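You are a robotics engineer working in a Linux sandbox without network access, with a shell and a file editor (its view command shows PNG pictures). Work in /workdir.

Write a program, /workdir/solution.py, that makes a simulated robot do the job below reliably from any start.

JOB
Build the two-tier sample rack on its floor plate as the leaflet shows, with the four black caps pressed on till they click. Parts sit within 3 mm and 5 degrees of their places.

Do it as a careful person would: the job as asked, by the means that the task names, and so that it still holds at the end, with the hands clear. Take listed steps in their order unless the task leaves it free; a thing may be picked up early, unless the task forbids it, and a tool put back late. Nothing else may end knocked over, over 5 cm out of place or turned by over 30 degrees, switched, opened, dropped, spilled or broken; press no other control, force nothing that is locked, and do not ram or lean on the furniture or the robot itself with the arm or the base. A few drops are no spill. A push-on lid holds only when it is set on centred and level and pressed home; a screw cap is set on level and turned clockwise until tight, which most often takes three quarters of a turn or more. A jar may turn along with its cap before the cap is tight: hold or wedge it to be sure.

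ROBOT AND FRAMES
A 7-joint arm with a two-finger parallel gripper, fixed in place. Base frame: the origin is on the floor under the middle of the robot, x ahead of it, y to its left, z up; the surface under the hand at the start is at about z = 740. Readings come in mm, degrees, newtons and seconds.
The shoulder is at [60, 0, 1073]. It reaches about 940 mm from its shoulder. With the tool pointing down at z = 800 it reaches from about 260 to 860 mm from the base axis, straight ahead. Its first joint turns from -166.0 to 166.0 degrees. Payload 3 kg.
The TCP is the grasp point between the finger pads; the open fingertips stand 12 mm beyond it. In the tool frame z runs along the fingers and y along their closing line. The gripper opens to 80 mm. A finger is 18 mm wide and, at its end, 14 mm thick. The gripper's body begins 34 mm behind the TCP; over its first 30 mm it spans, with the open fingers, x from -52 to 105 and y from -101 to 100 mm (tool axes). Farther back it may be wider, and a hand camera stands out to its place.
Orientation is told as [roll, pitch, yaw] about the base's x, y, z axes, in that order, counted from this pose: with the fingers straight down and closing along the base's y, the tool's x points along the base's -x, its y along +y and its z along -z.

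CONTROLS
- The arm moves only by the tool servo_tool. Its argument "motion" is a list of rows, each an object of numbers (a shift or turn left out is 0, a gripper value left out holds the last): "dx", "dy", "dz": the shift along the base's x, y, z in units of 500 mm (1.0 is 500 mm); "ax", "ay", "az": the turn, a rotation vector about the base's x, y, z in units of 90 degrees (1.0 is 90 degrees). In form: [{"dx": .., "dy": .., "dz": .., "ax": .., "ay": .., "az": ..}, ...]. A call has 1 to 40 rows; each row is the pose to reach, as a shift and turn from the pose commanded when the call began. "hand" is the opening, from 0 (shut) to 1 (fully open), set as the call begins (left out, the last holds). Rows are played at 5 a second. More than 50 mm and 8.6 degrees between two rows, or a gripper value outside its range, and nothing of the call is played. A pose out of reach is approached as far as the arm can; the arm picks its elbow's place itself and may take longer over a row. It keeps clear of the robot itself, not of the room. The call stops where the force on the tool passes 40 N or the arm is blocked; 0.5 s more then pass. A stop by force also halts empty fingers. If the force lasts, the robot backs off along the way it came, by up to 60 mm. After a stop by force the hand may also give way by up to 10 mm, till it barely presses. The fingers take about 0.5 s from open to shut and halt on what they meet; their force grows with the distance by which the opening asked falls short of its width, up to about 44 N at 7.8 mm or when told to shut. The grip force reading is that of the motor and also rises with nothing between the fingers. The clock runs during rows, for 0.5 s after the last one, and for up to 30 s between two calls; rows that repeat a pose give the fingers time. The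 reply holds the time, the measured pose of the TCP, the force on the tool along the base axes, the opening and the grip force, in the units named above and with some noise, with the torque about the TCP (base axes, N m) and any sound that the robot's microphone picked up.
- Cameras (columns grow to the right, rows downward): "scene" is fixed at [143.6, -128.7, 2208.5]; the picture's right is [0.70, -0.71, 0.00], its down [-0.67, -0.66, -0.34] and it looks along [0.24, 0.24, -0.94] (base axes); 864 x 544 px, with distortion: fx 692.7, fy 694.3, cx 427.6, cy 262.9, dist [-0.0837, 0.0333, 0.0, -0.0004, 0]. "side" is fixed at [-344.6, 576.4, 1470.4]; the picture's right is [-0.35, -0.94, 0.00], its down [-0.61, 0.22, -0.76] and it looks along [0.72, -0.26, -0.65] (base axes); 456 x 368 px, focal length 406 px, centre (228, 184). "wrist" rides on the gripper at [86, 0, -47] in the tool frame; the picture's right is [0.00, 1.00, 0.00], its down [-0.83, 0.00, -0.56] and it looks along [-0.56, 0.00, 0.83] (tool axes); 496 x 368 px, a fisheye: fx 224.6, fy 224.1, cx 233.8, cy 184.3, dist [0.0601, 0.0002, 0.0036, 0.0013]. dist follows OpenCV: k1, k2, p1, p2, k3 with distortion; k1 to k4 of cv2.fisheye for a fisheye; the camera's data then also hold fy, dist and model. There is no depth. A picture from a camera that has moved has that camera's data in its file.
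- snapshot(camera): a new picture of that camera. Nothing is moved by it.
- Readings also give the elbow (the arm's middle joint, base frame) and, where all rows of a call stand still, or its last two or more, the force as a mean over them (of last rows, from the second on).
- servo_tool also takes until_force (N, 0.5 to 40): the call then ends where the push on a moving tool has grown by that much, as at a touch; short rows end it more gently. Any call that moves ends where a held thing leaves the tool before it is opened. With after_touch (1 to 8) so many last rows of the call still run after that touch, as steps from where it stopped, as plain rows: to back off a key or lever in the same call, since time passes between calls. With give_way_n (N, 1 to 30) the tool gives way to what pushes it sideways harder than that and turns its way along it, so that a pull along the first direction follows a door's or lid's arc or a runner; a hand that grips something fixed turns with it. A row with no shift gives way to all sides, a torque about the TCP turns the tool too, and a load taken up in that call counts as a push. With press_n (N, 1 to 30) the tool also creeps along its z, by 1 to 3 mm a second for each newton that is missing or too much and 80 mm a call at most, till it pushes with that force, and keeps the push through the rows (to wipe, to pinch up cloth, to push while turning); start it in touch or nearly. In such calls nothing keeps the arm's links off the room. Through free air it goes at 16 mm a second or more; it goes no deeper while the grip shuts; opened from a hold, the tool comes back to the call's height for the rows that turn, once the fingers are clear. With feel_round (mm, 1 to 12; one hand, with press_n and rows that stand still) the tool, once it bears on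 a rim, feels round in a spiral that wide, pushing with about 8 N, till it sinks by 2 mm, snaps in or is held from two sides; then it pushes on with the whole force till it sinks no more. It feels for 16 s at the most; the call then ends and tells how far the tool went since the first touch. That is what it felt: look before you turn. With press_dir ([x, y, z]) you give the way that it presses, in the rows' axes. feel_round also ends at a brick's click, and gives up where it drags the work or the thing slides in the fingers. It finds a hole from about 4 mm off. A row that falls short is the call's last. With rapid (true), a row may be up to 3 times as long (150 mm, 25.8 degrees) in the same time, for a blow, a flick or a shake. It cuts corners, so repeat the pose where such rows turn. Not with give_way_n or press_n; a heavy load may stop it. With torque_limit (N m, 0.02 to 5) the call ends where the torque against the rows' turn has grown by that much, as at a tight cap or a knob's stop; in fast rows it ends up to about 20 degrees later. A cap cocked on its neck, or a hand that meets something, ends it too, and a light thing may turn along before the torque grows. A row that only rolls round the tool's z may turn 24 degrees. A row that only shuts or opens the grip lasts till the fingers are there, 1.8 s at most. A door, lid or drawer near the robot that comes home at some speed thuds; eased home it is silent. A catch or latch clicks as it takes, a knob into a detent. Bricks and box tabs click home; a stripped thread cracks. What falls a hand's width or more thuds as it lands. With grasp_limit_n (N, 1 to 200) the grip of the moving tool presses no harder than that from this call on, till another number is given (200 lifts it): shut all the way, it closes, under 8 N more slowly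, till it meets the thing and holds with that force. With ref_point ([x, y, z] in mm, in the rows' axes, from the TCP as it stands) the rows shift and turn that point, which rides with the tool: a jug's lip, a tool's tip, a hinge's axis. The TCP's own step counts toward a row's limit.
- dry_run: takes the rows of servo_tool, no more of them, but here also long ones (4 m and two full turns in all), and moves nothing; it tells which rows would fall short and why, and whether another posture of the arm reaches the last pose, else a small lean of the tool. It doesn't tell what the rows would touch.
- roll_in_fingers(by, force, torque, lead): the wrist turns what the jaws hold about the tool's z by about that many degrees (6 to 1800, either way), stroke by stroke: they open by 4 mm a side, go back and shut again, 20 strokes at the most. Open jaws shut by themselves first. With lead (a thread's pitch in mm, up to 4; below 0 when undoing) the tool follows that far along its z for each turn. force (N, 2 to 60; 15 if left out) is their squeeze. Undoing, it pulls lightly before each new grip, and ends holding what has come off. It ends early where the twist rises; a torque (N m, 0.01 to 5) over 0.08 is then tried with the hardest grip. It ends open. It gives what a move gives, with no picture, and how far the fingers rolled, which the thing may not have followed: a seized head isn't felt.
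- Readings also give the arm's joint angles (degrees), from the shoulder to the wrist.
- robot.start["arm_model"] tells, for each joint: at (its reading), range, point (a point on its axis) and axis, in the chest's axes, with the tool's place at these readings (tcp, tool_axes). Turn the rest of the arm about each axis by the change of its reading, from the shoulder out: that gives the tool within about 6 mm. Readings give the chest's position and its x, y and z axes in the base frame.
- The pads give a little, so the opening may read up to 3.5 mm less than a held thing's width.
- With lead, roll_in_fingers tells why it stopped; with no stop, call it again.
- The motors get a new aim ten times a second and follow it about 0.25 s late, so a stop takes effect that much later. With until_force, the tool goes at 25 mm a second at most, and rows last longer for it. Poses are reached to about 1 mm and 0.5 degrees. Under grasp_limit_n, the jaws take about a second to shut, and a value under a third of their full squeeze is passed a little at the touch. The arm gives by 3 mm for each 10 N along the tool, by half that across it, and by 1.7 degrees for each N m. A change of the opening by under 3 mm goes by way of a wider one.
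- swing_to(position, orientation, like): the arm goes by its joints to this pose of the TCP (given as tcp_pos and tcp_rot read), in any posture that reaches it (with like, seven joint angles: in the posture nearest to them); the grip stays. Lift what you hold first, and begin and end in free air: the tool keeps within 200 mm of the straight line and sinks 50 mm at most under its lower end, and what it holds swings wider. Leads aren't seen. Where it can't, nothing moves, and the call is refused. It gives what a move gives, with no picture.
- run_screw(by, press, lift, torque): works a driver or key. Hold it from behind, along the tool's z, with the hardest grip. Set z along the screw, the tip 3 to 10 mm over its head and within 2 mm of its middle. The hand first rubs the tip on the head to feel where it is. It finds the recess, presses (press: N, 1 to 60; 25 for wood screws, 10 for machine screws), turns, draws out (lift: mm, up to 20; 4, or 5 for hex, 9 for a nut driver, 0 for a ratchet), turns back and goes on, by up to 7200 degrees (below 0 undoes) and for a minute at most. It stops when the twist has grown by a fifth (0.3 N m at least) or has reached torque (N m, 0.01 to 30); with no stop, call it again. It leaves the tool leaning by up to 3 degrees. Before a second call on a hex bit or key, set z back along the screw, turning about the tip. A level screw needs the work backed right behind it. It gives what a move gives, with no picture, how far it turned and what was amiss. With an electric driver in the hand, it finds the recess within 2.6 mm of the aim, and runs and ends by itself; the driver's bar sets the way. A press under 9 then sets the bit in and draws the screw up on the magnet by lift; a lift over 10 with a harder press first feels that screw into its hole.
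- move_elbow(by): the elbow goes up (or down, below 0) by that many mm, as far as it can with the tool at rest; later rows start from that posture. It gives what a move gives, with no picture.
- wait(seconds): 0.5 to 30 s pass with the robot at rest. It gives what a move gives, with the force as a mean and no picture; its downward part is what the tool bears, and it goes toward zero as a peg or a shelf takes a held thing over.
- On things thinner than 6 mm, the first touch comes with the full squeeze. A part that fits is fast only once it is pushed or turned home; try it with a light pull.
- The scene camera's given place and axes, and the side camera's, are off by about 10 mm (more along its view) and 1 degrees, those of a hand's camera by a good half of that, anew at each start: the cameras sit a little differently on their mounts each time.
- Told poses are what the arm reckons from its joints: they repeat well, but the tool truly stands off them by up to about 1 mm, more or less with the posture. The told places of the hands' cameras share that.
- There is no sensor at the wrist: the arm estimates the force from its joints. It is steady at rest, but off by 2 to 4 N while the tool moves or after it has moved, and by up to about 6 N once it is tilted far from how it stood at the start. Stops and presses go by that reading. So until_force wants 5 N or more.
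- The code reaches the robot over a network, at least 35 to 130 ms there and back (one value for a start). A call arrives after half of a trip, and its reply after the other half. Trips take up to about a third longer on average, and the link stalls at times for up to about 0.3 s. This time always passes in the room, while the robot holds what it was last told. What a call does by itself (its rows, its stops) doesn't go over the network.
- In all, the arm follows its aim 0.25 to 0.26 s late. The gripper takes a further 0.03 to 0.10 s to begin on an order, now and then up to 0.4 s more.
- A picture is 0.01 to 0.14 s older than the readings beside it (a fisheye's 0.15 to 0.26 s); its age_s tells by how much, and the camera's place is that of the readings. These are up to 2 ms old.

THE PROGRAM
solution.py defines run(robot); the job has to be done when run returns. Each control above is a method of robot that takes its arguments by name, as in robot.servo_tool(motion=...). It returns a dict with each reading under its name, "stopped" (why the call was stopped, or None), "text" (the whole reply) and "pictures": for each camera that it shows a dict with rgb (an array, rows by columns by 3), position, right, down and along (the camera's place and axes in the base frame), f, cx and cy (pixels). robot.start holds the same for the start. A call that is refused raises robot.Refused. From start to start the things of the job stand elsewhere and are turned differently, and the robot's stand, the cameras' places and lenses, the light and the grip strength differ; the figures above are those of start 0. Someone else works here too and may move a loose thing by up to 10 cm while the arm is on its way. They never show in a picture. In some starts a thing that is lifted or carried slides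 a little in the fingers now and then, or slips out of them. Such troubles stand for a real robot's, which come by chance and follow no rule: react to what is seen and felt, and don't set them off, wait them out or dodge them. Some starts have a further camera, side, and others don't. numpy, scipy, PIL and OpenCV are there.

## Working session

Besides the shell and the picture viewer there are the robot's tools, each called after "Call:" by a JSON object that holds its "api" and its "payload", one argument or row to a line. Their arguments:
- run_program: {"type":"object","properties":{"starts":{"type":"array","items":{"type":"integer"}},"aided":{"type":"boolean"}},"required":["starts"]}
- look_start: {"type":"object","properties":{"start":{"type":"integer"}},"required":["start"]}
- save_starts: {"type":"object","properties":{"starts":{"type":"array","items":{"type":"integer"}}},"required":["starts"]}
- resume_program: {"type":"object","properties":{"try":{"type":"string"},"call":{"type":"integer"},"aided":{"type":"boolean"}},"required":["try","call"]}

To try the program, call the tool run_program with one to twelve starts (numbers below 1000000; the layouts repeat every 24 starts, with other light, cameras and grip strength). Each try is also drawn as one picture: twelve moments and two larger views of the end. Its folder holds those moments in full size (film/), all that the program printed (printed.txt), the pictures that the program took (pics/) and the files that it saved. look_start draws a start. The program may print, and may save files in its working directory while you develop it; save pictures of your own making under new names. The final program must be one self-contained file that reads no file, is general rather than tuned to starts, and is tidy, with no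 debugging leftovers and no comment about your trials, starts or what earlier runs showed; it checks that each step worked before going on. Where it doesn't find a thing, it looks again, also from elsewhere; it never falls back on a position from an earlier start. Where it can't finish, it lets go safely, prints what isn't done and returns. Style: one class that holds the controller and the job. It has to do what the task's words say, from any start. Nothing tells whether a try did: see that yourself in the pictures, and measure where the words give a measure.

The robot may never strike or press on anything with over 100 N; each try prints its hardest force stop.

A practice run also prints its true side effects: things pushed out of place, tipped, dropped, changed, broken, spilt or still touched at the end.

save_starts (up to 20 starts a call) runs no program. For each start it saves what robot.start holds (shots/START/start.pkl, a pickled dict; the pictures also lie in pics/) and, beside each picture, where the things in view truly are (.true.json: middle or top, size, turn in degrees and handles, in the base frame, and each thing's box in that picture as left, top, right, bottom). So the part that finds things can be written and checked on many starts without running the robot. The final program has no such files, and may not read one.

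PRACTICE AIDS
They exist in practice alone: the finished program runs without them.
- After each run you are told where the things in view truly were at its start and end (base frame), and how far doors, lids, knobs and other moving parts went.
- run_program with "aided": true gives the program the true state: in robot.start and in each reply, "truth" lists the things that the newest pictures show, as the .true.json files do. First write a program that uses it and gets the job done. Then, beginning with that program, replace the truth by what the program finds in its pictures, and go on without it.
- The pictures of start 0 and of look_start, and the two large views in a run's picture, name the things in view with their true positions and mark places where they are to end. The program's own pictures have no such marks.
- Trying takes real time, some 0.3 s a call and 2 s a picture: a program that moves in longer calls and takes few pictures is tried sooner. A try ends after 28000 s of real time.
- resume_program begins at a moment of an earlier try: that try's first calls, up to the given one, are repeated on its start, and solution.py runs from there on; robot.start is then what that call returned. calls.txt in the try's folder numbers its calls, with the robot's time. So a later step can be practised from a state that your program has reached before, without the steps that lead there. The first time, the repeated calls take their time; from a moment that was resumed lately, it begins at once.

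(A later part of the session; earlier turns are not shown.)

```bash
cd /workdir && cat src/g_plan.py
```

```text
# ---------------------------------------------------------------- the arm

UP, DOWN = np.array([0.0, 0.0, 1.0]), turn(0, 180)
SHOULDER = np.array([60.0, 0.0, 1073.0])
UPPER_ARM, FOREARM, WRIST_BACK, WRIST_ASIDE = 326.6, 392.8, 210.0, 88.0
UPPER_ARM_KINK, FOREARM_KINK, MID_YAW = 14.6, 12.1, 45.0


def tool_pose(reading):
    pose = shift(*reading['tcp_pos'])
    pose[:3, :3] = Rotation.from_euler('xyz', reading['tcp_rot'], degrees=True).as_matrix()
    return pose @ DOWN


def polar(tool):
    """A tool pose as seen from the shoulder: radius, bearing, height, two leans and yaw."""
    offset = tool[:2, 3] - SHOULDER[:2]
    local = turn(0, 0, -heading(offset)) @ tool @ DOWN
    lean = unit(np.cross(UP, local[:3, 2])) * tilt(local)
    yaw = wrap(heading((turn(*-lean) @ local)[:3, 0]), posture(tool).twist)
    return np.r_[norm(offset), heading(offset), tool[2, 3], lean[:2], yaw]


def from_polar(radius, bearing, z, lean_aside=0.0, lean_inward=0.0, yaw=0.0):
    return (shift(*SHOULDER[:2]) @ turn(0, 0, bearing) @ shift(radius, 0, z)
            @ turn(lean_aside, lean_inward) @ turn(0, 0, yaw) @ DOWN)


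def span(tools):
    """How near the wrist can be to the shoulder at these tool poses."""
    behind = tools[..., :3, 3] - WRIST_BACK * tools[..., :3, 2] - SHOULDER
    return norm(behind - WRIST_ASIDE * across(behind, tools[..., :3, 2]))


def corner_angle(one, other, opposite):
    """The angle between two sides of a triangle."""
    return np.degrees(np.arccos(np.clip((one ** 2 + other ** 2 - opposite ** 2) / (2 * one * other), -1, 1)))


def posture(tools):
    """With the elbow on top: the wrist as seen from the shoulder, the axes of the forearm and of the wrist's
    hinge, and how far the wrist is bent and the tool twisted."""
    axis = tools[..., :3, 2]
    behind = tools[..., :3, 3] - WRIST_BACK * axis - SHOULDER
    aside = ahead = unit(np.cross(axis, np.cross(UP, behind)))
    for _ in range(3):
        wrist = behind - WRIST_ASIDE * aside
        dip = np.radians(corner_angle(norm(wrist), FOREARM, UPPER_ARM) + FOREARM_KINK)[..., None]
        forearm = np.cos(dip) * unit(wrist) - np.sin(dip) * across(UP, unit(wrist))
        aside = across(forearm + 0.6 * ramp(dot(forearm, axis), 0.8, 0.95)[..., None] * ahead, axis)
    bend = heading([dot(forearm, axis), dot(forearm, aside) * np.sign(dot(aside, ahead))])
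    twist = wrap(heading([-dot(aside, tools[..., :3, 0]), -dot(aside, tools[..., :3, 1])]), MID_YAW)
    return SimpleNamespace(wrist=wrist, forearm=forearm, hinge=np.cross(aside, axis), bend=bend, twist=twist)


def joint_angles(tool):
    arm = posture(tool)
    left = unit(np.cross(UP, arm.wrist))
    upper = heading([arm.wrist[2], norm(arm.wrist[:2])]) - corner_angle(norm(arm.wrist), UPPER_ARM, FOREARM)
    elbow = 180 - corner_angle(UPPER_ARM, FOREARM, norm(arm.wrist)) + UPPER_ARM_KINK + FOREARM_KINK
    roll = heading([left @ arm.hinge, np.cross(left, arm.hinge) @ arm.forearm])
    return np.array([heading(arm.wrist), upper - UPPER_ARM_KINK, 0, elbow, roll, arm.bend, -arm.twist])


def strain(tools):
    """How awkward these tool poses are for the arm; infinite where they are out of reach."""
    arm, length, lean = posture(tools), span(tools), 180 - tilt(tools)
    twist = abs(arm.twist - MID_YAW)
    cost = (lean / 30 + 0.3 * ramp(length, 230, 185) + 0.3 * ramp(length, 690, 716) + 0.4 * ramp(twist, 120, 158)
            + ramp(lean, 15, 30) * (2 * ramp(arm.bend, 35, 10) + ramp(twist, 120, 158)))
    possible = (185 < length) & (length < 716) & (lean < 62) & (twist < 158) & (arm.bend > np.minimum(lean - 20, 10))
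    return np.where(possible & (arm.bend < 170), cost, np.inf)


def into_reach(tool, nearest=208):
    """The pose, moved toward the robot or away from it till it is well within reach."""
    outward = unit(tool[:2, 3] - SHOULDER[:2])
    for _ in range(100):
        length = span(tool)
        if nearest < length < 712:
            break
        tool = shift(*outward * (4 if length < 400 else -4)) @ tool
    return tool


def arm_balls(tool):
    """The middles and radii of balls that make up the wrist and the forearm, which bulges along the wrist's hinge."""
    arm = posture(tool)
    balls = np.array([(back, 0, 60) for back in (0, 60, 120, 180, 240)] + [(0, 82, 50), (60, 85, 40), (120, 70, 45)])
    return SHOULDER + arm.wrist + balls[:, :2] @ [-arm.forearm, arm.hinge], balls[:, 2]


# ---------------------------------------------------------------- room

AMPLE = 12.0


def obstacles(bodies):
    """The points along the bodies' edges, and the bodies that have wide faces."""
    points = np.vstack([apply(pose, shape.points) for shape, pose in bodies])
    cells = np.round(points / 2.5).astype(int) @ (1, 2000, 4000000)
    return SimpleNamespace(points=points[np.unique(cells, return_index=True)[1]],
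                           boards=[(shape, pose) for shape, pose in bodies if shape.radius > 120])


def near_to(points, corners):
    """Those of the points that lie near the box round the corners."""
    return points[((points > corners.min(0) - AMPLE) & (points < corners.max(0) + AMPLE)).all(1)]


def room(shape, poses, around):
    """About the least gap, up to an ample one, that a shape keeps from the obstacles in these poses."""
    points, gap = near_to(around.points, np.vstack([apply(pose, shape.corners) for pose in poses])), AMPLE
    for pose in poses:
        gap = distance(shape, near_to(apply(inverse(pose), points), shape.corners)).min(initial=gap)
        for board, at in around.boards:
            gap = distance(board, near_to(apply(inverse(at) @ pose, shape.points), board.corners)).min(initial=gap)
        if gap < 0:
            break
    return gap


def hand_room(tool, opening, around):
    """The least gap that the hand and the arm have at this pose, and the hand as it draws back or rises from there."""
    hand = hand_shape(round(opening))
    if apply(tool, hand.corners)[:, 2].min() < BENCH_Z + 1.5:
        return 0.0
    middles, radii = arm_balls(tool)
    high = around.points[around.points[:, 2] > middles[:, 2].min() - 90]
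    gaps = [norm(high[:, None] - middles).min(0, initial=np.inf)]
    gaps += [distance(board, apply(inverse(at), middles)) for board, at in around.boards]
    poses = [tool @ shift(0, 0, -length) for length in (0, 8, 20, 35, 55, 80, 110, 150, 200, 260)]
    poses += [shift(0, 0, length) @ tool for length in (10, 25, 45, 70, 100, 140, 190) if tilt(tool) < 175]
    return min((np.min(gaps, axis=0) - radii).min() - 10, room(hand, poses, around))


def is_covered(kind, pose, bodies):
    """Whether one of the bodies lies over a part."""
    points = apply(pose, SHAPES[kind].points[::2])
    eye = points.mean(0) + 1e5 * UP
    return (cast_all(bodies, eye, unit(points - eye))[0] < norm(points - eye) - 3).mean() > 0.06


# ---------------------------------------------------------------- grasps

RELEASE = 9.0
# The turns in which a part is set down on its way to standing upright, the last stage first.
# A cap that is set on its edge and a bar that is set on its end tip over to upright.
STAGES = {
    'frame': [[turn()], [turn(0, -90), turn(0, 79)], [turn(90), turn(-90)]],
    'beam': [[turn()], [turn(0, 90)], [turn(90), turn(-90)]],
    'bar': [[turn(), turn(90)], [turn(0, 180)], [turn(0, 90), turn(0, -90)]],
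    'bollard': [[turn()], [turn(0, 90)], [turn(0, 180)]],
    'cap': [[turn(), turn(0, 15)], [turn(0, 90), turn(0, 105)], [turn(0, 180)]],
}


def holds(kind):
    """Where the fingers can close on a part: point, closing axis, width and cost. A cost over 1 is no hold to build with."""
    if kind == 'frame':
        return ([((0, y, 89), 0, 12, abs(y) / 80) for y in (0, -12, 12, -24, 24)]
                + [((0, y, z), axis, 17.6, 1.2) for y in (-POST_Y, POST_Y) for z in range(10, 96, 6) for axis in (0, 1)])
    if kind == 'beam':
        return ([((x, 0, 12), 1, 12, abs(abs(x) - 20) / 70) for x in range(-60, 61, 20)]
                + [((x, 0, 9), 1, 12, 1.6) for x in (-85, 85)]
                + [((x, y, 9), 2, 18, 1.2 + abs(x) / 100) for x in (0, -50, 50, -58, 58, -85, 85) for y in (-3, 3)])
    if kind == 'bar':
        return [((x, y, z), axis, width, cost + abs(y) / 40) for y in (0, -15, 15, -30, 30, -45, 45)
                for x, z, axis, width, cost in ((0, 11.5, 0, 26, 0), (0, 6, 0, 24, 1.2), (-4, 8, 2, 16, 1.2), (4, 8, 2, 16, 1.2))]
    if kind == 'bollard':
        return [((0, 0, z), 1, 20, abs(z - 34) / 50) for z in (12, 17, 22, 28, 34)]
    return [((0, 0, z), 1, 19, 0) for z in (9, 15)]


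@lru_cache(maxsize=None)
def grasps(kind):
    """The poses of the tool in a part's frame in which it can hold the part, with the openings that fit round it."""
    shape, found = SHAPES[kind], []
    caps = [(SHAPES['cap'], shift(0, y, TIER)) for y in (-POST_Y, POST_Y) if kind == 'frame']
    pad, part = box(np.linspace(-8, 8, 5), [0], np.linspace(-6, 11, 8)), obstacles([(shape, np.eye(4))] + caps)
    for (point, axis, width, cost), flip, lean, back in product(holds(kind), (0, 180), range(0, 360, 15), range(0, 13, 3)):
        closing = [turn(0, 0, 90), turn(), turn(90)][axis] @ turn(0, 0, flip)
        pose = shift(*point) @ closing @ turn(0, lean) @ DOWN @ shift(0, 0, -back)
        layers = pad + np.outer([1.5 - width / 2, width / 2 - 1.5, -0.6 - width / 2, width / 2 + 0.6], (0, 1, 0))[:, None]
        shares = (distance(shape, apply(pose, layers.reshape(-1, 3))) < 0).reshape(4, -1).mean(1)
        if shares[:2].min() > 0.2 and not shares[2:].any():
            openings = [width + spare for spare in (18, 10) if room(hand_shape(round(width + spare)), [pose], part) > 1.5]
            if width + 10 in openings:
                found.append(SimpleNamespace(pose=pose, width=width, openings=openings, exact=cost < 1 and tilt(pose) > 148,
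                                             cost=cost + back / 30 + ramp(shares[:2].min(), 0.5, 0.1)))
    return found


def on_bench(kind, spots, rests):
    """Poses of a part on these spots of the bench, in these turns and facing every way."""
    shape = SHAPES[kind]
    rests = [rest @ shift(*-shape.middle) for rest in rests]
    return [shift(*spot - UP * apply(rest, shape.corners)[:, 2].min()) @ turn(0, 0, yaw) @ rest
            for spot, rest, yaw in product(spots, rests, range(0, 360, 30))]


def settled(kind, pose):
    """The pose in which a part that is set down on the bench like this comes to rest."""
    return set_level(kind, pose, 0) if kind == 'cap' else pose


def pose_costs(tools, tried):
    """The strain of tool poses, more for those that were tried before, and their twists."""
    costs, twists = np.full(tools.shape[:-2], np.inf), np.zeros(tools.shape[:-2])
    above = (tilt(tools) > 118) & ((tools[..., 2, :3] @ hand_shape(20).corners.T).min(-1) + tools[..., 2, 3] > BENCH_Z + 2)
    costs[above] = strain(tools[above]) + sum(0.7 * (abs(tools[above] - pose) < (0.3, 0.3, 0.3, 10)).all((1, 2)) for pose in tried)
    twists[above] = posture(tools[above]).twist
    return costs, twists


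def plan_transfer(kind, pose, ends, bodies, tried=(), exact=False, accept=lambda end: True):
    """The best way to take a part from its pose and to set it down in one of the ends, or None.

    It is made of a grasp, the tool's pose when it takes the part, the hand's opening before that, and the end.
    """
    options, around = [grasp for grasp in grasps(kind) if grasp.exact or not exact], obstacles(bodies)
    takes, puts = (np.array(poses)[:, None] @ [grasp.pose for grasp in options] for poses in (like_poses(kind, pose), ends))
    (take_cost, take_twist), (put_cost, put_twist) = pose_costs(takes, tried), pose_costs(puts, tried)
    costs = (np.array([grasp.cost for grasp in options]) + take_cost[:, None] + put_cost
             + (abs(take_twist[:, None] - put_twist) + abs(put_twist - MID_YAW)) / 900 + tilt(np.array(ends))[:, None] / 20)
    openings, checked = {}, set()

    def tightness(tool, opening):
        gap = hand_room(tool, opening, around)
        return 1.5 * ramp(gap, AMPLE, 2) ** 2 if gap > 2 else np.inf

    while costs.min() < np.inf:
        start, end, number = np.unravel_index(costs.argmin(), costs.shape)
        grasp = options[number]
        if (start, number) not in openings:
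            cost, openings[start, number] = min((tightness(takes[start, number], opening) + 0.1 * rank, opening)
                                                for rank, opening in enumerate(grasp.openings))
            costs[start, :, number] += cost
        elif (end, number) not in checked:
            checked.add((end, number))
            costs[:, end, number] += tightness(puts[end, number], grasp.width + RELEASE)
        elif accept(ends[end]):
            return SimpleNamespace(grasp=grasp, tool=takes[start, number], opening=openings[start, number],
                                   end=ends[end], cost=costs[start, end, number])
        else:
            costs[:, end] = np.inf
    return None


def plan_aside(kind, pose, spots, bodies, tried=()):
    """A transfer to one of the spots that stands a part upright, or else brings it a stage nearer to that."""
    around, later = obstacles(bodies), []

    def accept(end):
        return room(SHAPES[kind], [end], around) > 8 and (
            not later or plan_transfer(kind, settled(kind, end), later, bodies))

    for rests in STAGES[kind]:
        plan = plan_transfer(kind, pose, on_bench(kind, spots, rests), bodies, tried, accept=accept)
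        if plan:
            return plan
        later += on_bench(kind, spots, rests)
    return None


def plan_lift(kind, pose, bodies):
    """The best way just to lift a part out from between the bodies, or None."""
    return None if is_covered(kind, pose, bodies) else plan_transfer(kind, pose, like_poses(kind, shift(0, 0, 1) @ pose), bodies)


def plan_drag(kind, pose, bodies, tried):
    """The tool pose that sets the shut fingers' tips on a flat part, and the pull that brings it within easy reach."""
    shape, around = SHAPES[kind], obstacles(bodies)
    top = np.r_[apply(pose, shape.middle)[:2], apply(pose, shape.corners[:12])[:, 2].max()]
    radius, bearing = norm(top[:2] - SHOULDER[:2]), heading(top - SHOULDER)
    pull, tools = np.clip(radius, 290, 770) - radius, []
    if abs(pull) > 5 and top[2] < BENCH_Z + 32:
        for lean, yaw in product((20, 28, 36, 44), (180, 150, 0) if pull < 0 else (0, 30, -30, 180)):
            tool = from_polar(radius, bearing, top[2], 0, lean * np.sign(pull), yaw)
            tips = apply(tool, box((-9, 9), (-14, 14), [12]))
            tools.append(shift(*top - tips[tips[:, 2] < tips[:, 2].min() + 1].mean(0)) @ tool)
        costs = pose_costs(np.array(tools), tried)[0]
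        tools = [tools[n] for n in np.argsort(costs) if costs[n] < np.inf and hand_room(tools[n], 0, around) > 3]
    return next(iter(tools), None), unit(top[:2] - SHOULDER[:2]) * pull


# ---------------------------------------------------------------- routes

def height_map(things, held):
    """The heights that a travelling hand has to clear, in cells of 10 mm round the robot. A loose frame may have been moved."""
    frames_known = sum(thing.kind == 'frame' for thing in things) == KIT['frame']
    heights = np.full((300, 300), BENCH_Z + (45 if frames_known else 130), np.float32)
    for thing in (thing for thing in things if thing is not held):
        points = apply(thing.pose, SHAPES[thing.kind].points)
        margin = 11 if thing.kind == 'frame' and thing.place is None else 3
        for top in np.linspace(points[:, 2].max(), BENCH_Z, 12 if thing.kind == 'leaflet' else 1):
            upper = points[points[:, 2] > (top - 30 if thing.kind == 'leaflet' else 0)]
            hull = cv2.convexHull((upper[:, 1::-1] / 10 + 150).astype(np.int32))
            stamp = cv2.fillConvexPoly(np.zeros_like(heights), hull, float(top))
            heights = np.maximum(heights, cv2.polylines(stamp, [hull], True, float(top), 2 * margin + 1))
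    return heights


def lift_needed(heights, tool, carried):
    """How far the tool has to rise for the arm, the hand and what it carries (points in the tool frame) to pass."""
    middles, radii = arm_balls(tool)
    skin = middles[:, None] + radii[:, None, None] * box((-2, -1, 0, 1, 2), (-2, -1, 0, 1, 2), [-1])
    points = np.vstack([apply(tool, carried), skin.reshape(-1, 3)])
    cells = np.clip(points[:, :2] / 10 + 150, 0, 299).astype(int)
    return max(0.0, (heights[cells[:, 0], cells[:, 1]] + 15 - points[:, 2]).max())


def route(start, goal, heights, carried):
    """Poses that lead round the robot from start to goal, over everything in between."""
    one, two = polar(start), polar(goal)
    count = int(max(abs(two - one) / (25, 2.5, 60, 7, 7, 7))) + 2
    steps = np.linspace(one, two, count)
    for step, _ in product(steps, range(2)):
        step[2] += lift_needed(heights, into_reach(from_polar(*step)), carried)
    levels = ndimage.maximum_filter1d(steps[:, 2], 3)
    steps[:, 2] = np.minimum(np.maximum.accumulate(levels), np.maximum.accumulate(levels[::-1])[::-1])
    steps = np.vstack([np.linspace(one, steps[0], 5)[1:], steps[1:-1], np.linspace(steps[-1], two, 5)[:-1]])
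    return [into_reach(from_polar(*step)) for step in steps] + [goal]


def viewpoint(camera_in_tool, target, side, slope, reach):
    """The tool pose in which the wrist camera looks down at the target from that side of the robot's bearing."""
    yaw = heading(target - SHOULDER) + side
    tool = turn(0, 0, yaw) @ turn(0, slope - 90 + tilt(camera_in_tool)) @ DOWN
    return into_reach(shift(*target - apply(tool @ camera_in_tool, (0, 0, reach))) @ tool, 265)


def spaced(start, poses, stride):
    """Poses along the lines from start through these poses, at most a stride and 8 degrees apart."""
    corners = [start] + list(poses)
    legs = [np.r_[b[:3, 3] - a[:3, 3], turn_between(a, b)] for a, b in zip(corners, corners[1:])]
    marks = np.cumsum([0] + [max(norm(leg[:3]) / stride, norm(leg[3:]) / min(8, stride), 1e-6) for leg in legs])
    stops = np.interp(np.linspace(0, marks[-1], int(np.ceil(marks[-1])) + 1)[1:], marks, range(len(marks))) - 1e-9
    return [nudge(corners[int(at)], legs[int(at)] * (at % 1), corners[int(at)][:3, 3]) for at in stops]
```

```bash
cd /workdir && cat src/e_fit.py src/f_find.py src/i_dev.py
```

```text
# ---------------------------------------------------------------- fitting shapes to pictures

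LEVEL = (8, 8, 0.01, 0.005, 0.005, 10)


def outline(view, shape, pose, others):
    """The points where the shape's coloured pieces end in this view, unless something hides them."""
    eye, axes = view.pose[:3, 3], pose[:3, :3]
    sight = shape.points - apply(inverse(pose), eye)
    facing = [dot(face, sight) for face in shape.faces]
    index = np.flatnonzero((facing[0] * facing[1] < 0) & (shape.colours[shape.piece] != STEEL))
    index = index[sample(view.valid, project(view, apply(pose, shape.points[index]))) > 0.99]
    points, along = apply(pose, shape.points[index]), shape.along[index] @ axes.T
    outward = unit(np.cross(along, points - eye))
    outward *= np.sign(dot(outward @ axes, shape.faces[0][index] + shape.faces[1][index]))[:, None]
    colours, depth = shape.colours[shape.piece[index]], norm(points - eye)
    pixel = (depth / view.lens.focal[0])[:, None]
    rays = np.vstack([unit(points + outward * pixel * step - eye) for step in (0.15, 2.5)])
    met, met_colour = (a.reshape(2, -1) for a in cast_all([(shape, pose)] + others, eye, rays))
    keep = (met > depth - 4).all(0) & (met_colour != colours).all(0)
    points, along, outward = points[keep], along[keep], outward[keep]
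    pixels = project(view, points)
    tangents = (project(view, points + 0.1 * along) - pixels) * 10
    normals = unit(tangents[:, ::-1] * (1, -1))
    scale = dot(project(view, points + 0.1 * outward) - pixels, normals) * 10
    return SimpleNamespace(points=points, pixels=pixels, normals=normals * np.sign(scale)[:, None],
                           gain=outward * abs(scale)[:, None], colours=colours[keep],
                           share=np.minimum(norm(tangents), 1.5))


def match_edges(view, shape, pose, others, reach):
    """The outline, with the offset (pixels) to the picture's best edge for each point and the trust in it."""
    line = outline(view, shape, pose, others)
    steps = np.arange(-reach - 2, reach + 2.1, 0.5)
    grid = line.pixels[:, None] + line.normals[:, None] * steps[:, None]
    sideways = line.normals[:, None, ::-1] * (1, -1)
    rgb = sum(sample(view.rgb, grid + sideways * k) for k in (-1, 0, 1)) / 3
    own = np.zeros(grid.shape[:2])
    for colour in set(line.colours):
        own[line.colours == colour] = sample(view.colours[colour], grid[line.colours == colour])
    slope = norm(rgb[:, 4:-2] - rgb[:, 2:-4])
    before, peak, after = slope[:, :-2], slope[:, 1:-1], slope[:, 2:]
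    seen = sample(view.valid, grid[:, 4:-4])
    trust = ramp(own[:, :-8] - 0.8 * own[:, 8:], 0.05, 0.5) * ramp(peak, 2, 8) * (peak >= before) * (peak > after) * seen
    best = np.arange(len(grid)), (trust * np.sqrt(peak) * np.exp(-0.7 * (steps[4:-4] / reach) ** 2)).argmax(1)
    fraction = (before[best] - after[best]) / np.minimum(before[best] - 2 * peak[best] + after[best], -1e-6) / 2
    line.offset, line.trust = steps[4:-4][best[1]] + 0.5 * np.clip(fraction, -1, 1), trust[best]
    return line


def edge_rows(line, pivot, axes):
    """How each offset changes with a shift along and a turn about these axes through the pivot."""
    return np.hstack([line.gain @ axes, np.radians(np.cross(line.points - pivot, line.gain) @ axes)])


def solve_edges(rows, lines, reach, drift, slack):
    """The step that best cancels the offsets, ignoring stray edges and keeping drift + step within its slack."""
    offsets = np.concatenate([line.offset for line in lines])
    trust = np.concatenate([line.trust * line.share for line in lines])
    step, stiffness = np.zeros(rows.shape[1]), 1 / np.square(slack)
    for width in (0.8, 0.4, 0.25, 0.25):
        weighted = rows.T * trust / (1 + ((offsets - rows @ step) / (width * reach)) ** 2) ** 2
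        step = np.linalg.solve(weighted @ rows + np.diag(stiffness), weighted @ offsets - stiffness * drift)
    return step


def support(lines):
    """The share of the outlines that lies on edges of the pictures; the worst direction counts extra."""
    share = np.concatenate([line.share for line in lines])
    found = share * np.concatenate([line.trust * ramp(abs(line.offset), 1.8, 0.8) for line in lines])
    overall = found.sum() / (share.sum() + 4)
    facing = (unit(np.vstack([line.gain[:, :2] for line in lines])) @ rod(0, 0, (0, 1), sides=12)[:6, :2].T) ** 4
    return 0.7 * overall + 0.3 * ((found @ facing + 3 * overall) / (share @ facing + 3)).min()


def fit_group(views, bodies, slack, others, reaches, axes, pivot):
    """The common move that puts the bodies' outlines on the views' edges, and their support then.

    slack tells how far they may be expected to shift along and turn about the axes.
    """
    def match_all(move, reach):
        moved = [(shape, move @ pose) for shape, pose in bodies]
        return [match_edges(view, *body, moved[:number] + moved[number + 1:] + list(others), reach)
                for view in views for number, body in enumerate(moved)]

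    move, drift = np.eye(4), np.zeros(6)
    for reach in reaches:
        lines = match_all(move, reach)
        rows = np.vstack([edge_rows(line, pivot + axes @ drift[:3], axes) for line in lines])
        drift += solve_edges(rows, lines, reach, drift, slack)
        move = nudge(np.eye(4), np.r_[axes @ drift[:3], axes @ drift[3:]], pivot)
    return move, support(match_all(move, 2))


def fit(views, shape, start, slack, others=(), reaches=(6, 4, 3, 2, 2), axes=np.eye(3), pivot=None):
    """The pose near start at which the shape's outline lies on the views' edges, and its support."""
    pivot = apply(start, shape.middle) if pivot is None else pivot
    move, quality = fit_group(views, [(shape, start)], slack, others, reaches, axes, pivot)
    return move @ start, quality


def fit_mount(views, plate):
    """Fits the camera's error on its mount along with the plate's pose, corrects the views, and gives both."""
    slack = np.array([8, 8, 8, 1, 1, 1, 30, 30, 0.05, 0.01, 0.01, 5])
    drift, mount = np.zeros(12), np.eye(4)
    for reach in (14, 10, 6, 4, 3, 2, 2, 2):
        lines = [match_edges(view, SHAPES['plate'], plate, [], reach) for view in views]
        rows = np.block([[-edge_rows(line, view.pose[:3, 3], view.pose[:3, :3]), edge_rows(line, plate[:3, 3], np.eye(3))]
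                         for view, line in zip(views, lines)])
        step = solve_edges(rows, lines, reach, drift, slack)
        change = shift(*step[:3]) @ turn(*step[3:6])
        drift, mount, plate = drift + step, mount @ change, nudge(plate, step[6:], plate[:3, 3])
        for view in views:
            view.pose = view.pose @ change
    return mount, plate


# ---------------------------------------------------------------- finding things

CELL = 4.0
# The support from which a thing counts as seen.
SURE = {'plate': 0.5, 'frame': 0.55, 'beam': 0.6, 'bar': 0.6, 'bollard': 0.36, 'cap': 0.58}


def ground_grid(centre, radius, z):
    """The points of a level square grid, by x and y."""
    offsets = np.arange(-radius, radius + 1, CELL)
    x, y = np.meshgrid(centre[0] + offsets, centre[1] + offsets, indexing='ij')
    return np.dstack([x, y, np.full_like(x, z)])


def colour_sums(views, points, colours):
    """For each point, the number of views that show it, and the sum of each colour's match there."""
    sums = np.zeros((len(colours) + 1, points[..., 0].size), np.float32)
    for view in views:
        pixels = project(view, points.reshape(-1, 3))
        for total, image in zip(sums, [view.valid] + [view.colours[colour] * view.valid for colour in colours]):
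            total += sample(image, pixels)
    return sums.reshape((-1,) + points.shape[:-1])


def find_board(views, kind, centre, radius):
    """The rough pose of the patch of bench that looks most like the plate, the holder or the leaflet's foot."""
    shape = SHAPES[kind]
    half_x, half_y, top = shape.corners[:8].max(0)
    x, y, _ = np.moveaxis(ground_grid((0, 0), 240, 0), -1, 0)
    inner, outer = ((abs(x) < half_x + rim) & (abs(y) < half_y + rim) for rim in (0, 20))
    if kind == 'leaflet':
        inner, outer, top = inner & (y > 0) & (y < 30), outer & (abs(y) < 30), 0
    kernel = (inner / inner.sum() - 0.9 * outer / outer.sum()).astype(np.float32)
    grid = ground_grid(centre, radius, BENCH_Z + top)
    seen, own, bench = colour_sums(views, grid, [shape.colours[0], BENCH])
    evidence = (own - bench) / (own + bench + 0.2 * seen + 0.3)
    middle, best = (len(grid) - 1) / 2, (-np.inf, None)
    for yaw in range(0, 360, 3):
        turned = cv2.warpAffine(evidence, cv2.getRotationMatrix2D((middle, middle), -yaw, 1), evidence.shape)
        _, score, _, (column, row) = cv2.minMaxLoc(cv2.filter2D(turned, -1, kernel, borderType=cv2.BORDER_CONSTANT))
        if score > best[0]:
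            best = score, turn(0, 0, yaw) @ shift((row - middle) * CELL, (column - middle) * CELL)
    return shift(*grid.mean((0, 1))[:2], BENCH_Z) @ best[1]


def label_forward(views, plate):
    """The plate's pose, turned so that its label lies where the views show it."""
    def whiteness(pose):
        return colour_sums(views, apply(pose, box(range(-50, 51, 5), (-76, -71, -66), [PLATE_TOP])), [WHITE])[1].sum()
    return max(plate, plate @ turn(0, 0, 180), key=whiteness)


def find_bench(views, centre):
    """The corners of the bench top."""
    grid = ground_grid(centre, 800, BENCH_Z)
    seen, bench = colour_sums(views, grid, [BENCH])
    labels, _ = ndimage.label(ndimage.binary_opening(bench > np.maximum(1.5, 0.5 * seen), iterations=2))
    top = grid[labels == np.bincount(labels.ravel())[1:].argmax() + 1]
    return cv2.boxPoints(cv2.minAreaRect(top[:, :2].astype(np.float32)))


def find_clutter(views, bench, bodies):
    """Points of the bench that are covered by something other than these bodies."""
    grid = ground_grid(bench.mean(0), 760, BENCH_Z + 2)
    seen, bare = colour_sums(views, grid, [BENCH])
    points = grid[ndimage.binary_opening((bare < 0.15 * seen + 0.1) & (inside_by(bench, grid) > 15), iterations=2)]
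    for shape, pose in bodies:
        points = points[distance(shape, apply(inverse(pose), points)) > 25]
    return points


def inside_by(corners, points):
    """How far points lie inside the rectangle with these corners."""
    sides = corners[[1, 3]] - corners[0]
    return (norm(sides) / 2 - abs((points[..., :2] - corners.mean(0)) @ unit(sides).T)).min(-1)


def carve(views, centre, radius, height, bench):
    """A grid over the bench that tells for each colour how sure the views are that a cell is filled with it."""
    ground = ground_grid(centre, radius, BENCH_Z + CELL / 2)
    size = ground.shape[:2] + (int(height / CELL),)
    within = (inside_by(bench, ground) > 8) & (norm((ground - SHOULDER)[..., :2]) < 990)
    cells = np.argwhere(np.broadcast_to(within[..., None], size))
    empty = np.zeros(len(cells), np.float32)
    for view in views:
        empty += colour_sums([view], ground[0, 0] + cells * CELL, [BENCH])[1]
        cells, empty = cells[empty < 1.5 + 0.2 * len(views)], empty[empty < 1.5 + 0.2 * len(views)]
    colours = [BLUE, ORANGE, YELLOW, GREY, BLACK, WHITE]
    seen, *sums = colour_sums(views, ground[0, 0] + cells * CELL, colours)
    filled = {}
    for colour, own in zip(colours, sums):
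        hidden = np.minimum(sum(total for total in sums[:4] if total is not own), seen - own)
        filled[colour] = np.full(size, -0.5, np.float32)
        filled[colour][tuple(cells.T)] = np.maximum((2 * own + hidden - seen) / (seen - 0.7 * hidden + 0.7), -0.5)
    return SimpleNamespace(origin=ground[0, 0], filled=filled, floor=np.zeros(size[:2]))


@lru_cache(maxsize=None)
def probes(kind):
    """Points well spread through a thing's main colour, and points just outside the thing."""
    shape, random = SHAPES[kind], np.random.default_rng(0)
    inner = []
    for number in np.flatnonzero(shape.colours == shape.colours[0]):
        edge = shape.points[shape.piece == number]
        inner.append(edge[random.integers(len(edge), size=(len(edge), 2))].mean(1) * 0.9 + edge.mean(0) * 0.1)
    outer = random.uniform(shape.corners.min(0) - 10, shape.corners.max(0) + 10, (6000, 3))
    spread = []
    for points, count in ((np.vstack(inner), 72), (outer[abs(distance(shape, outer) - 8) < 2], 48)):
        chosen, gaps = [], norm(points - points.mean(0))
        for _ in range(count):
            chosen.append(points[gaps.argmax()])
            gaps = np.minimum(gaps, norm(points - chosen[-1]))
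        spread.append(np.array(chosen))
    return spread


def guess_poses(space, kind, count):
    """The resting poses, all unlike, in which a thing best matches the filled cells of its colour."""
    shape, (core, halo) = SHAPES[kind], probes(kind)
    filled = space.filled[shape.colours[0]]
    seeds = np.argwhere(filled > 0.25)
    seeds = seeds[seeds[:, 2] * CELL < space.floor[seeds[:, 0], seeds[:, 1]] + shape.corners[:, 2].max() + 8]
    seeds = seeds[np.random.default_rng(0).permutation(len(seeds))[:9000]]
    thick = core[distance(shape, core) <= np.percentile(distance(shape, core), 30)]
    anchor = thick[norm(thick - shape.middle).argmin()]
    strides = np.array(filled.strides) // filled.itemsize

    def values(places, points):
        offsets = np.round(points / CELL).astype(int)
        levels = np.clip(places[:, 2:] + offsets[:, 2], 0, filled.shape[2] - 1)
        return filled.take((places[:, :2] @ strides[:2])[:, None] + offsets[:, :2] @ strides[:2] + levels, mode='clip')

    def match(places, pose, points):
        around = values(places, apply(pose, halo[:points * 2 // 3]))
        return values(places, apply(pose, core[:points])).mean(1) - 0.7 * np.maximum(around, 0).mean(1)

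    guesses = []
    for rest, yaw in product(RESTS[kind], range(0, 360, 6)):
        pose = turn(0, 0, yaw) @ rest @ shift(*-anchor)
        foot = (seeds[:, 2] + 0.5) * CELL + apply(pose, shape.corners)[:, 2].min()
        borne = (foot > -CELL) & (foot < space.floor[seeds[:, 0], seeds[:, 1]] + 2 * CELL)
        places, foot = seeds[borne], foot[borne]
        hanging = 0.004 * np.clip(foot, 0, 25)
        best = np.argsort(hanging - match(places, pose, 14))[:400]
        scores = match(places[best], pose, len(core)) - hanging[best]
        places, scores = places[best[np.argsort(-scores)]], -np.sort(-scores)
        apart = np.sort(np.unique(places[:, :2] // 8 @ strides[:2], return_index=True)[1])
        guesses += [(scores[i], shift(*space.origin + places[i] * CELL) @ pose) for i in apart[:count] if scores[i] > 0.08]
    chosen, spots = [], 0
    for _, pose in sorted(guesses, key=lambda guess: -guess[0]):
        near = [other for other in chosen if norm(apply(pose, shape.middle) - apply(other, shape.middle)) < 40]
        alike = [other for other in near if abs(tilt(pose) - tilt(other)) < 45]
        if (near or spots < count) and len(alike) < 1 + (kind == 'frame') and all(pose_gap(kind, pose, other) > 25 for other in alike):
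            chosen.append(pose)
            spots += not near
    return chosen


def like_poses(kind, pose):
    """All poses in which a part is the same as in this one."""
    step = {'beam': 180, 'bar': 180, 'cap': 90, 'bollard': 15}.get(kind, 360)
    return [pose @ turn(0, 0, angle) for angle in range(0, 360, step)]


def pose_gap(kind, one, other):
    """How far the farthest corner of a part has to go from one pose to the other."""
    corners = SHAPES[kind].corners * ((0, 0, 1) if kind == 'bollard' else 1)
    return min(norm(apply(pose, corners) - apply(other, corners)).max() for pose in like_poses(kind, one)[:4])


def gap_below(kind, pose, others):
    """How far a part is from the nearest thing that could bear it."""
    points = apply(pose, SHAPES[kind].points)
    return min([points[:, 2].min() - BENCH_Z] + [distance(shape, apply(inverse(at), points)).min() for shape, at in others])


def set_level(kind, pose, height):
    """The nearest pose in which a part lies flat on a surface this high over the bench."""
    shape = SHAPES[kind]
    up = pose[:3, abs(pose[2, :3]).argmax()]
    error = Rotation.align_vectors([(0, 0, np.sign(up[2]))], [up])[0].as_rotvec(degrees=True)
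    level = nudge(pose, np.r_[0, 0, 0, error], apply(pose, shape.middle))
    return shift(0, 0, BENCH_Z + height - apply(level, shape.corners)[:, 2].min()) @ level


def settle(views, kind, guess, others):
    """Fits a loose part. Where it may as well lie flat on the bench, the plate or the holder, it is set so."""
    shape = SHAPES[kind]
    middle = apply(guess, shape.middle)
    others = [(s, at) for s, at in others if norm(apply(at, s.middle) - middle) < s.radius + shape.radius + 150]
    lean = {'frame': (8, 8), 'beam': (0.1, 3), 'bar': (3, 0.1)}.get(kind, (0.1, 0.1))
    axes = guess[:3, :3] if kind == 'frame' else turn(0, 0, heading(guess[:3, 0]))[:3, :3]
    pose, quality = fit(views, shape, guess, (8, 8, 4, *lean, 10), others, (6, 4, 3, 2), axes)
    for height in (0, PLATE_TOP, HOLDER_TOP):
        level = set_level(kind, pose, height)
        if pose_gap(kind, pose, level) < 9 and abs(gap_below(kind, level, others)) < 2:
            level, level_quality = fit(views, shape, level, LEVEL, others, (3, 2))
            if level_quality > quality - (0.05 if kind == 'frame' else 0.15):
                return level, max(quality, level_quality)
    return pose, quality


def other_rests(kind, pose):
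    """The poses that a part in this pose is most easily mistaken for."""
    shape = SHAPES[kind]
    if kind == 'frame':
        return [pose @ shift(0, 0, 50) @ turn(*axis) @ shift(0, 0, -50) for axis in 180 * np.eye(3)]
    foot = apply(pose, shape.corners)[:, 2].min()
    axes = {'beam': [0], 'bar': [1]}.get(kind, [0, 1])
    poses = [pose @ shift(*shape.middle) @ turn(*angle * np.eye(3)[axis]) @ shift(*-shape.middle)
             for axis in axes for angle in (90, 180, 270)]
    poses += [pose @ shift(x) for x in (-24, -12, 12, 24) if kind == 'beam']
    return [shift(0, 0, foot - apply(other, shape.corners)[:, 2].min()) @ other for other in poses]


def clear_space(space, kind, pose):
    """Empties the cells that a thing which is known accounts for."""
    shape = SHAPES[kind]
    corners = (apply(pose, shape.corners) - space.origin) / CELL
    low = np.maximum(corners.min(0) - 3, 0).astype(int)
    high = np.minimum(corners.max(0) + 4, space.filled[BLUE].shape).astype(int)
    if (high > low).all():
        cells = np.indices(high - low).reshape(3, -1).T + low
        gaps = distance(shape, apply(inverse(pose), space.origin + cells * CELL))
        if kind != 'leaflet':
            np.maximum.at(space.floor, tuple(cells[gaps < 10, :2].T), min(HOLDER_TOP if kind == 'plate' else np.inf,
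                                                                         corners[:, 2].max() * CELL))
        for colour, filled in space.filled.items():
            own = tuple(cells[gaps < (7 if colour in shape.colours or kind == 'leaflet' else 1)].T)
            filled[own] = np.minimum(filled[own], -0.1)


def overlaps(kind, pose, others):
    """Whether a good deal of a part would lie within other bodies."""
    core = apply(pose, probes(kind)[0])
    return any((distance(shape, apply(inverse(at), core)) < 0).mean() > 0.2 for shape, at in others)


def find(views, space, kind, count, others):
    """The poses of up to count parts of a kind, besides the bodies (shape, pose) that are known."""
    def rating(result):
        pose, quality = result
        return quality - 0.03 * max(0, abs(gap_below(kind, pose, others)) - 3) - 0.05 * (tilt(pose) > 45)

    found, others = [], list(others)
    for _ in range(3):
        guesses = guess_poses(space, kind, 2 * (count - len(found)) + (8 if kind == 'cap' else 3)) if len(found) < count else []
        if kind == 'cap':
            guesses += [set_level(kind, shift(*apply(guess, SHAPES[kind].middle)) @ turn(0, 0, yaw), 0)
                        for guess in guesses for yaw in (0, 30, 60)]
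        for result in sorted((settle(views, kind, guess, others) for guess in guesses), key=rating, reverse=True):
            if len(found) < count and rating(result) > 0.7 * SURE[kind] and not overlaps(kind, result[0], others):
                result = max((settle(views, kind, guess, others) for guess in [result[0]] + other_rests(kind, result[0])),
                             key=rating)
                find.log.append((kind, [round(float(rating(result)), 2)], result[0][:3, 3].round().tolist()))  # DEV
                if rating(result) > SURE[kind] and not overlaps(kind, result[0], others):
                    found.append(result[0])
                    others.append((SHAPES[kind], result[0]))
                    clear_space(space, kind, result[0])
            elif rating(result) < 0.5 * SURE[kind]:
                clear_space(space, kind, result[0])
    return found


find.log = []  # DEV
import pickle, sys  # DEV
LOG = open('log.txt', 'w') if 'dev' not in sys.modules else sys.stdout  # DEV
RECORD = []  # DEV
DEV = SimpleNamespace(drop=0.0, at=(0.15, 1.0), rng=None, last=None, mode='', kinds=KIT, most=99)  # DEV
def dev_setup(): pass  # DEV
def dev_reading(self):  # DEV
    usual = ('time', 'tcp_', 'contact_', 'torque', 'width', 'finger_', 'joint', 'elbow', 'chest', 'mean', 'truth')  # DEV
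    for line in self.reading['text'].split('\n'):  # DEV
        if 'heard' in line or not line.startswith(usual) and 'changed by as much' not in line: self.log('  >>', line[:230], self.reading['tcp_pos'], self.reading['width'])  # DEV
def dev_picture(self, picture, shot):  # DEV
    if 'heard' in shot.get('text', ''): self.log('  >> in shot', shot['text'][:200])  # DEV
    RECORD.append(dict(picture={**picture, 'rgb': cv2.imencode('.png', picture['rgb'])[1]}, mount=self.mount, tool=self.tool, width=self.reading['width'], time=self.reading['time'], bench=self.bench, clutter=self.clutter, tone=self.lens.bench, held=[t is self.held for t in self.things], things=[(t.kind, t.pose, t.place) for t in self.things], truth=shot.get('truth')))  # DEV
    print('#%d' % (len(RECORD) - 1), end=' ', file=LOG)  # DEV
def dev_drop(self, way):  # DEV
    DEV.rng = DEV.rng or np.random.default_rng(int(abs(self.mount[0, 3]) * 1e4) + int(self.robot.start['pictures']['wrist']['rgb'].sum()))  # DEV
    if not self.held or self.held.kind not in DEV.kinds or DEV.last == len(self.built()) or DEV.most <= 0 or norm(way[-1][:2, 3] - self.plate.pose[:2, 3]) > 150: return  # DEV
    DEV.last = len(self.built())  # DEV
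    if DEV.rng.random() > DEV.drop: return  # DEV
    DEV.most -= 1  # DEV
    way = spaced(self.tool, way, 10); k = int(DEV.rng.uniform(*DEV.at) * len(way))  # DEV
    self.move(way[:max(k, 1)], rest=0); self.log('INJECTED DROP', self.held.kind, apply(inverse(self.plate.pose), self.tool[:3, 3]))  # DEV
    self.move(way[k:k + 10] or [self.tool], rest=0, hand=float(self.grip_width + 8) / 80); self.set_hand(0)  # DEV
def dev_save(): pickle.dump(RECORD, open('record.pkl', 'wb'))  # DEV
```

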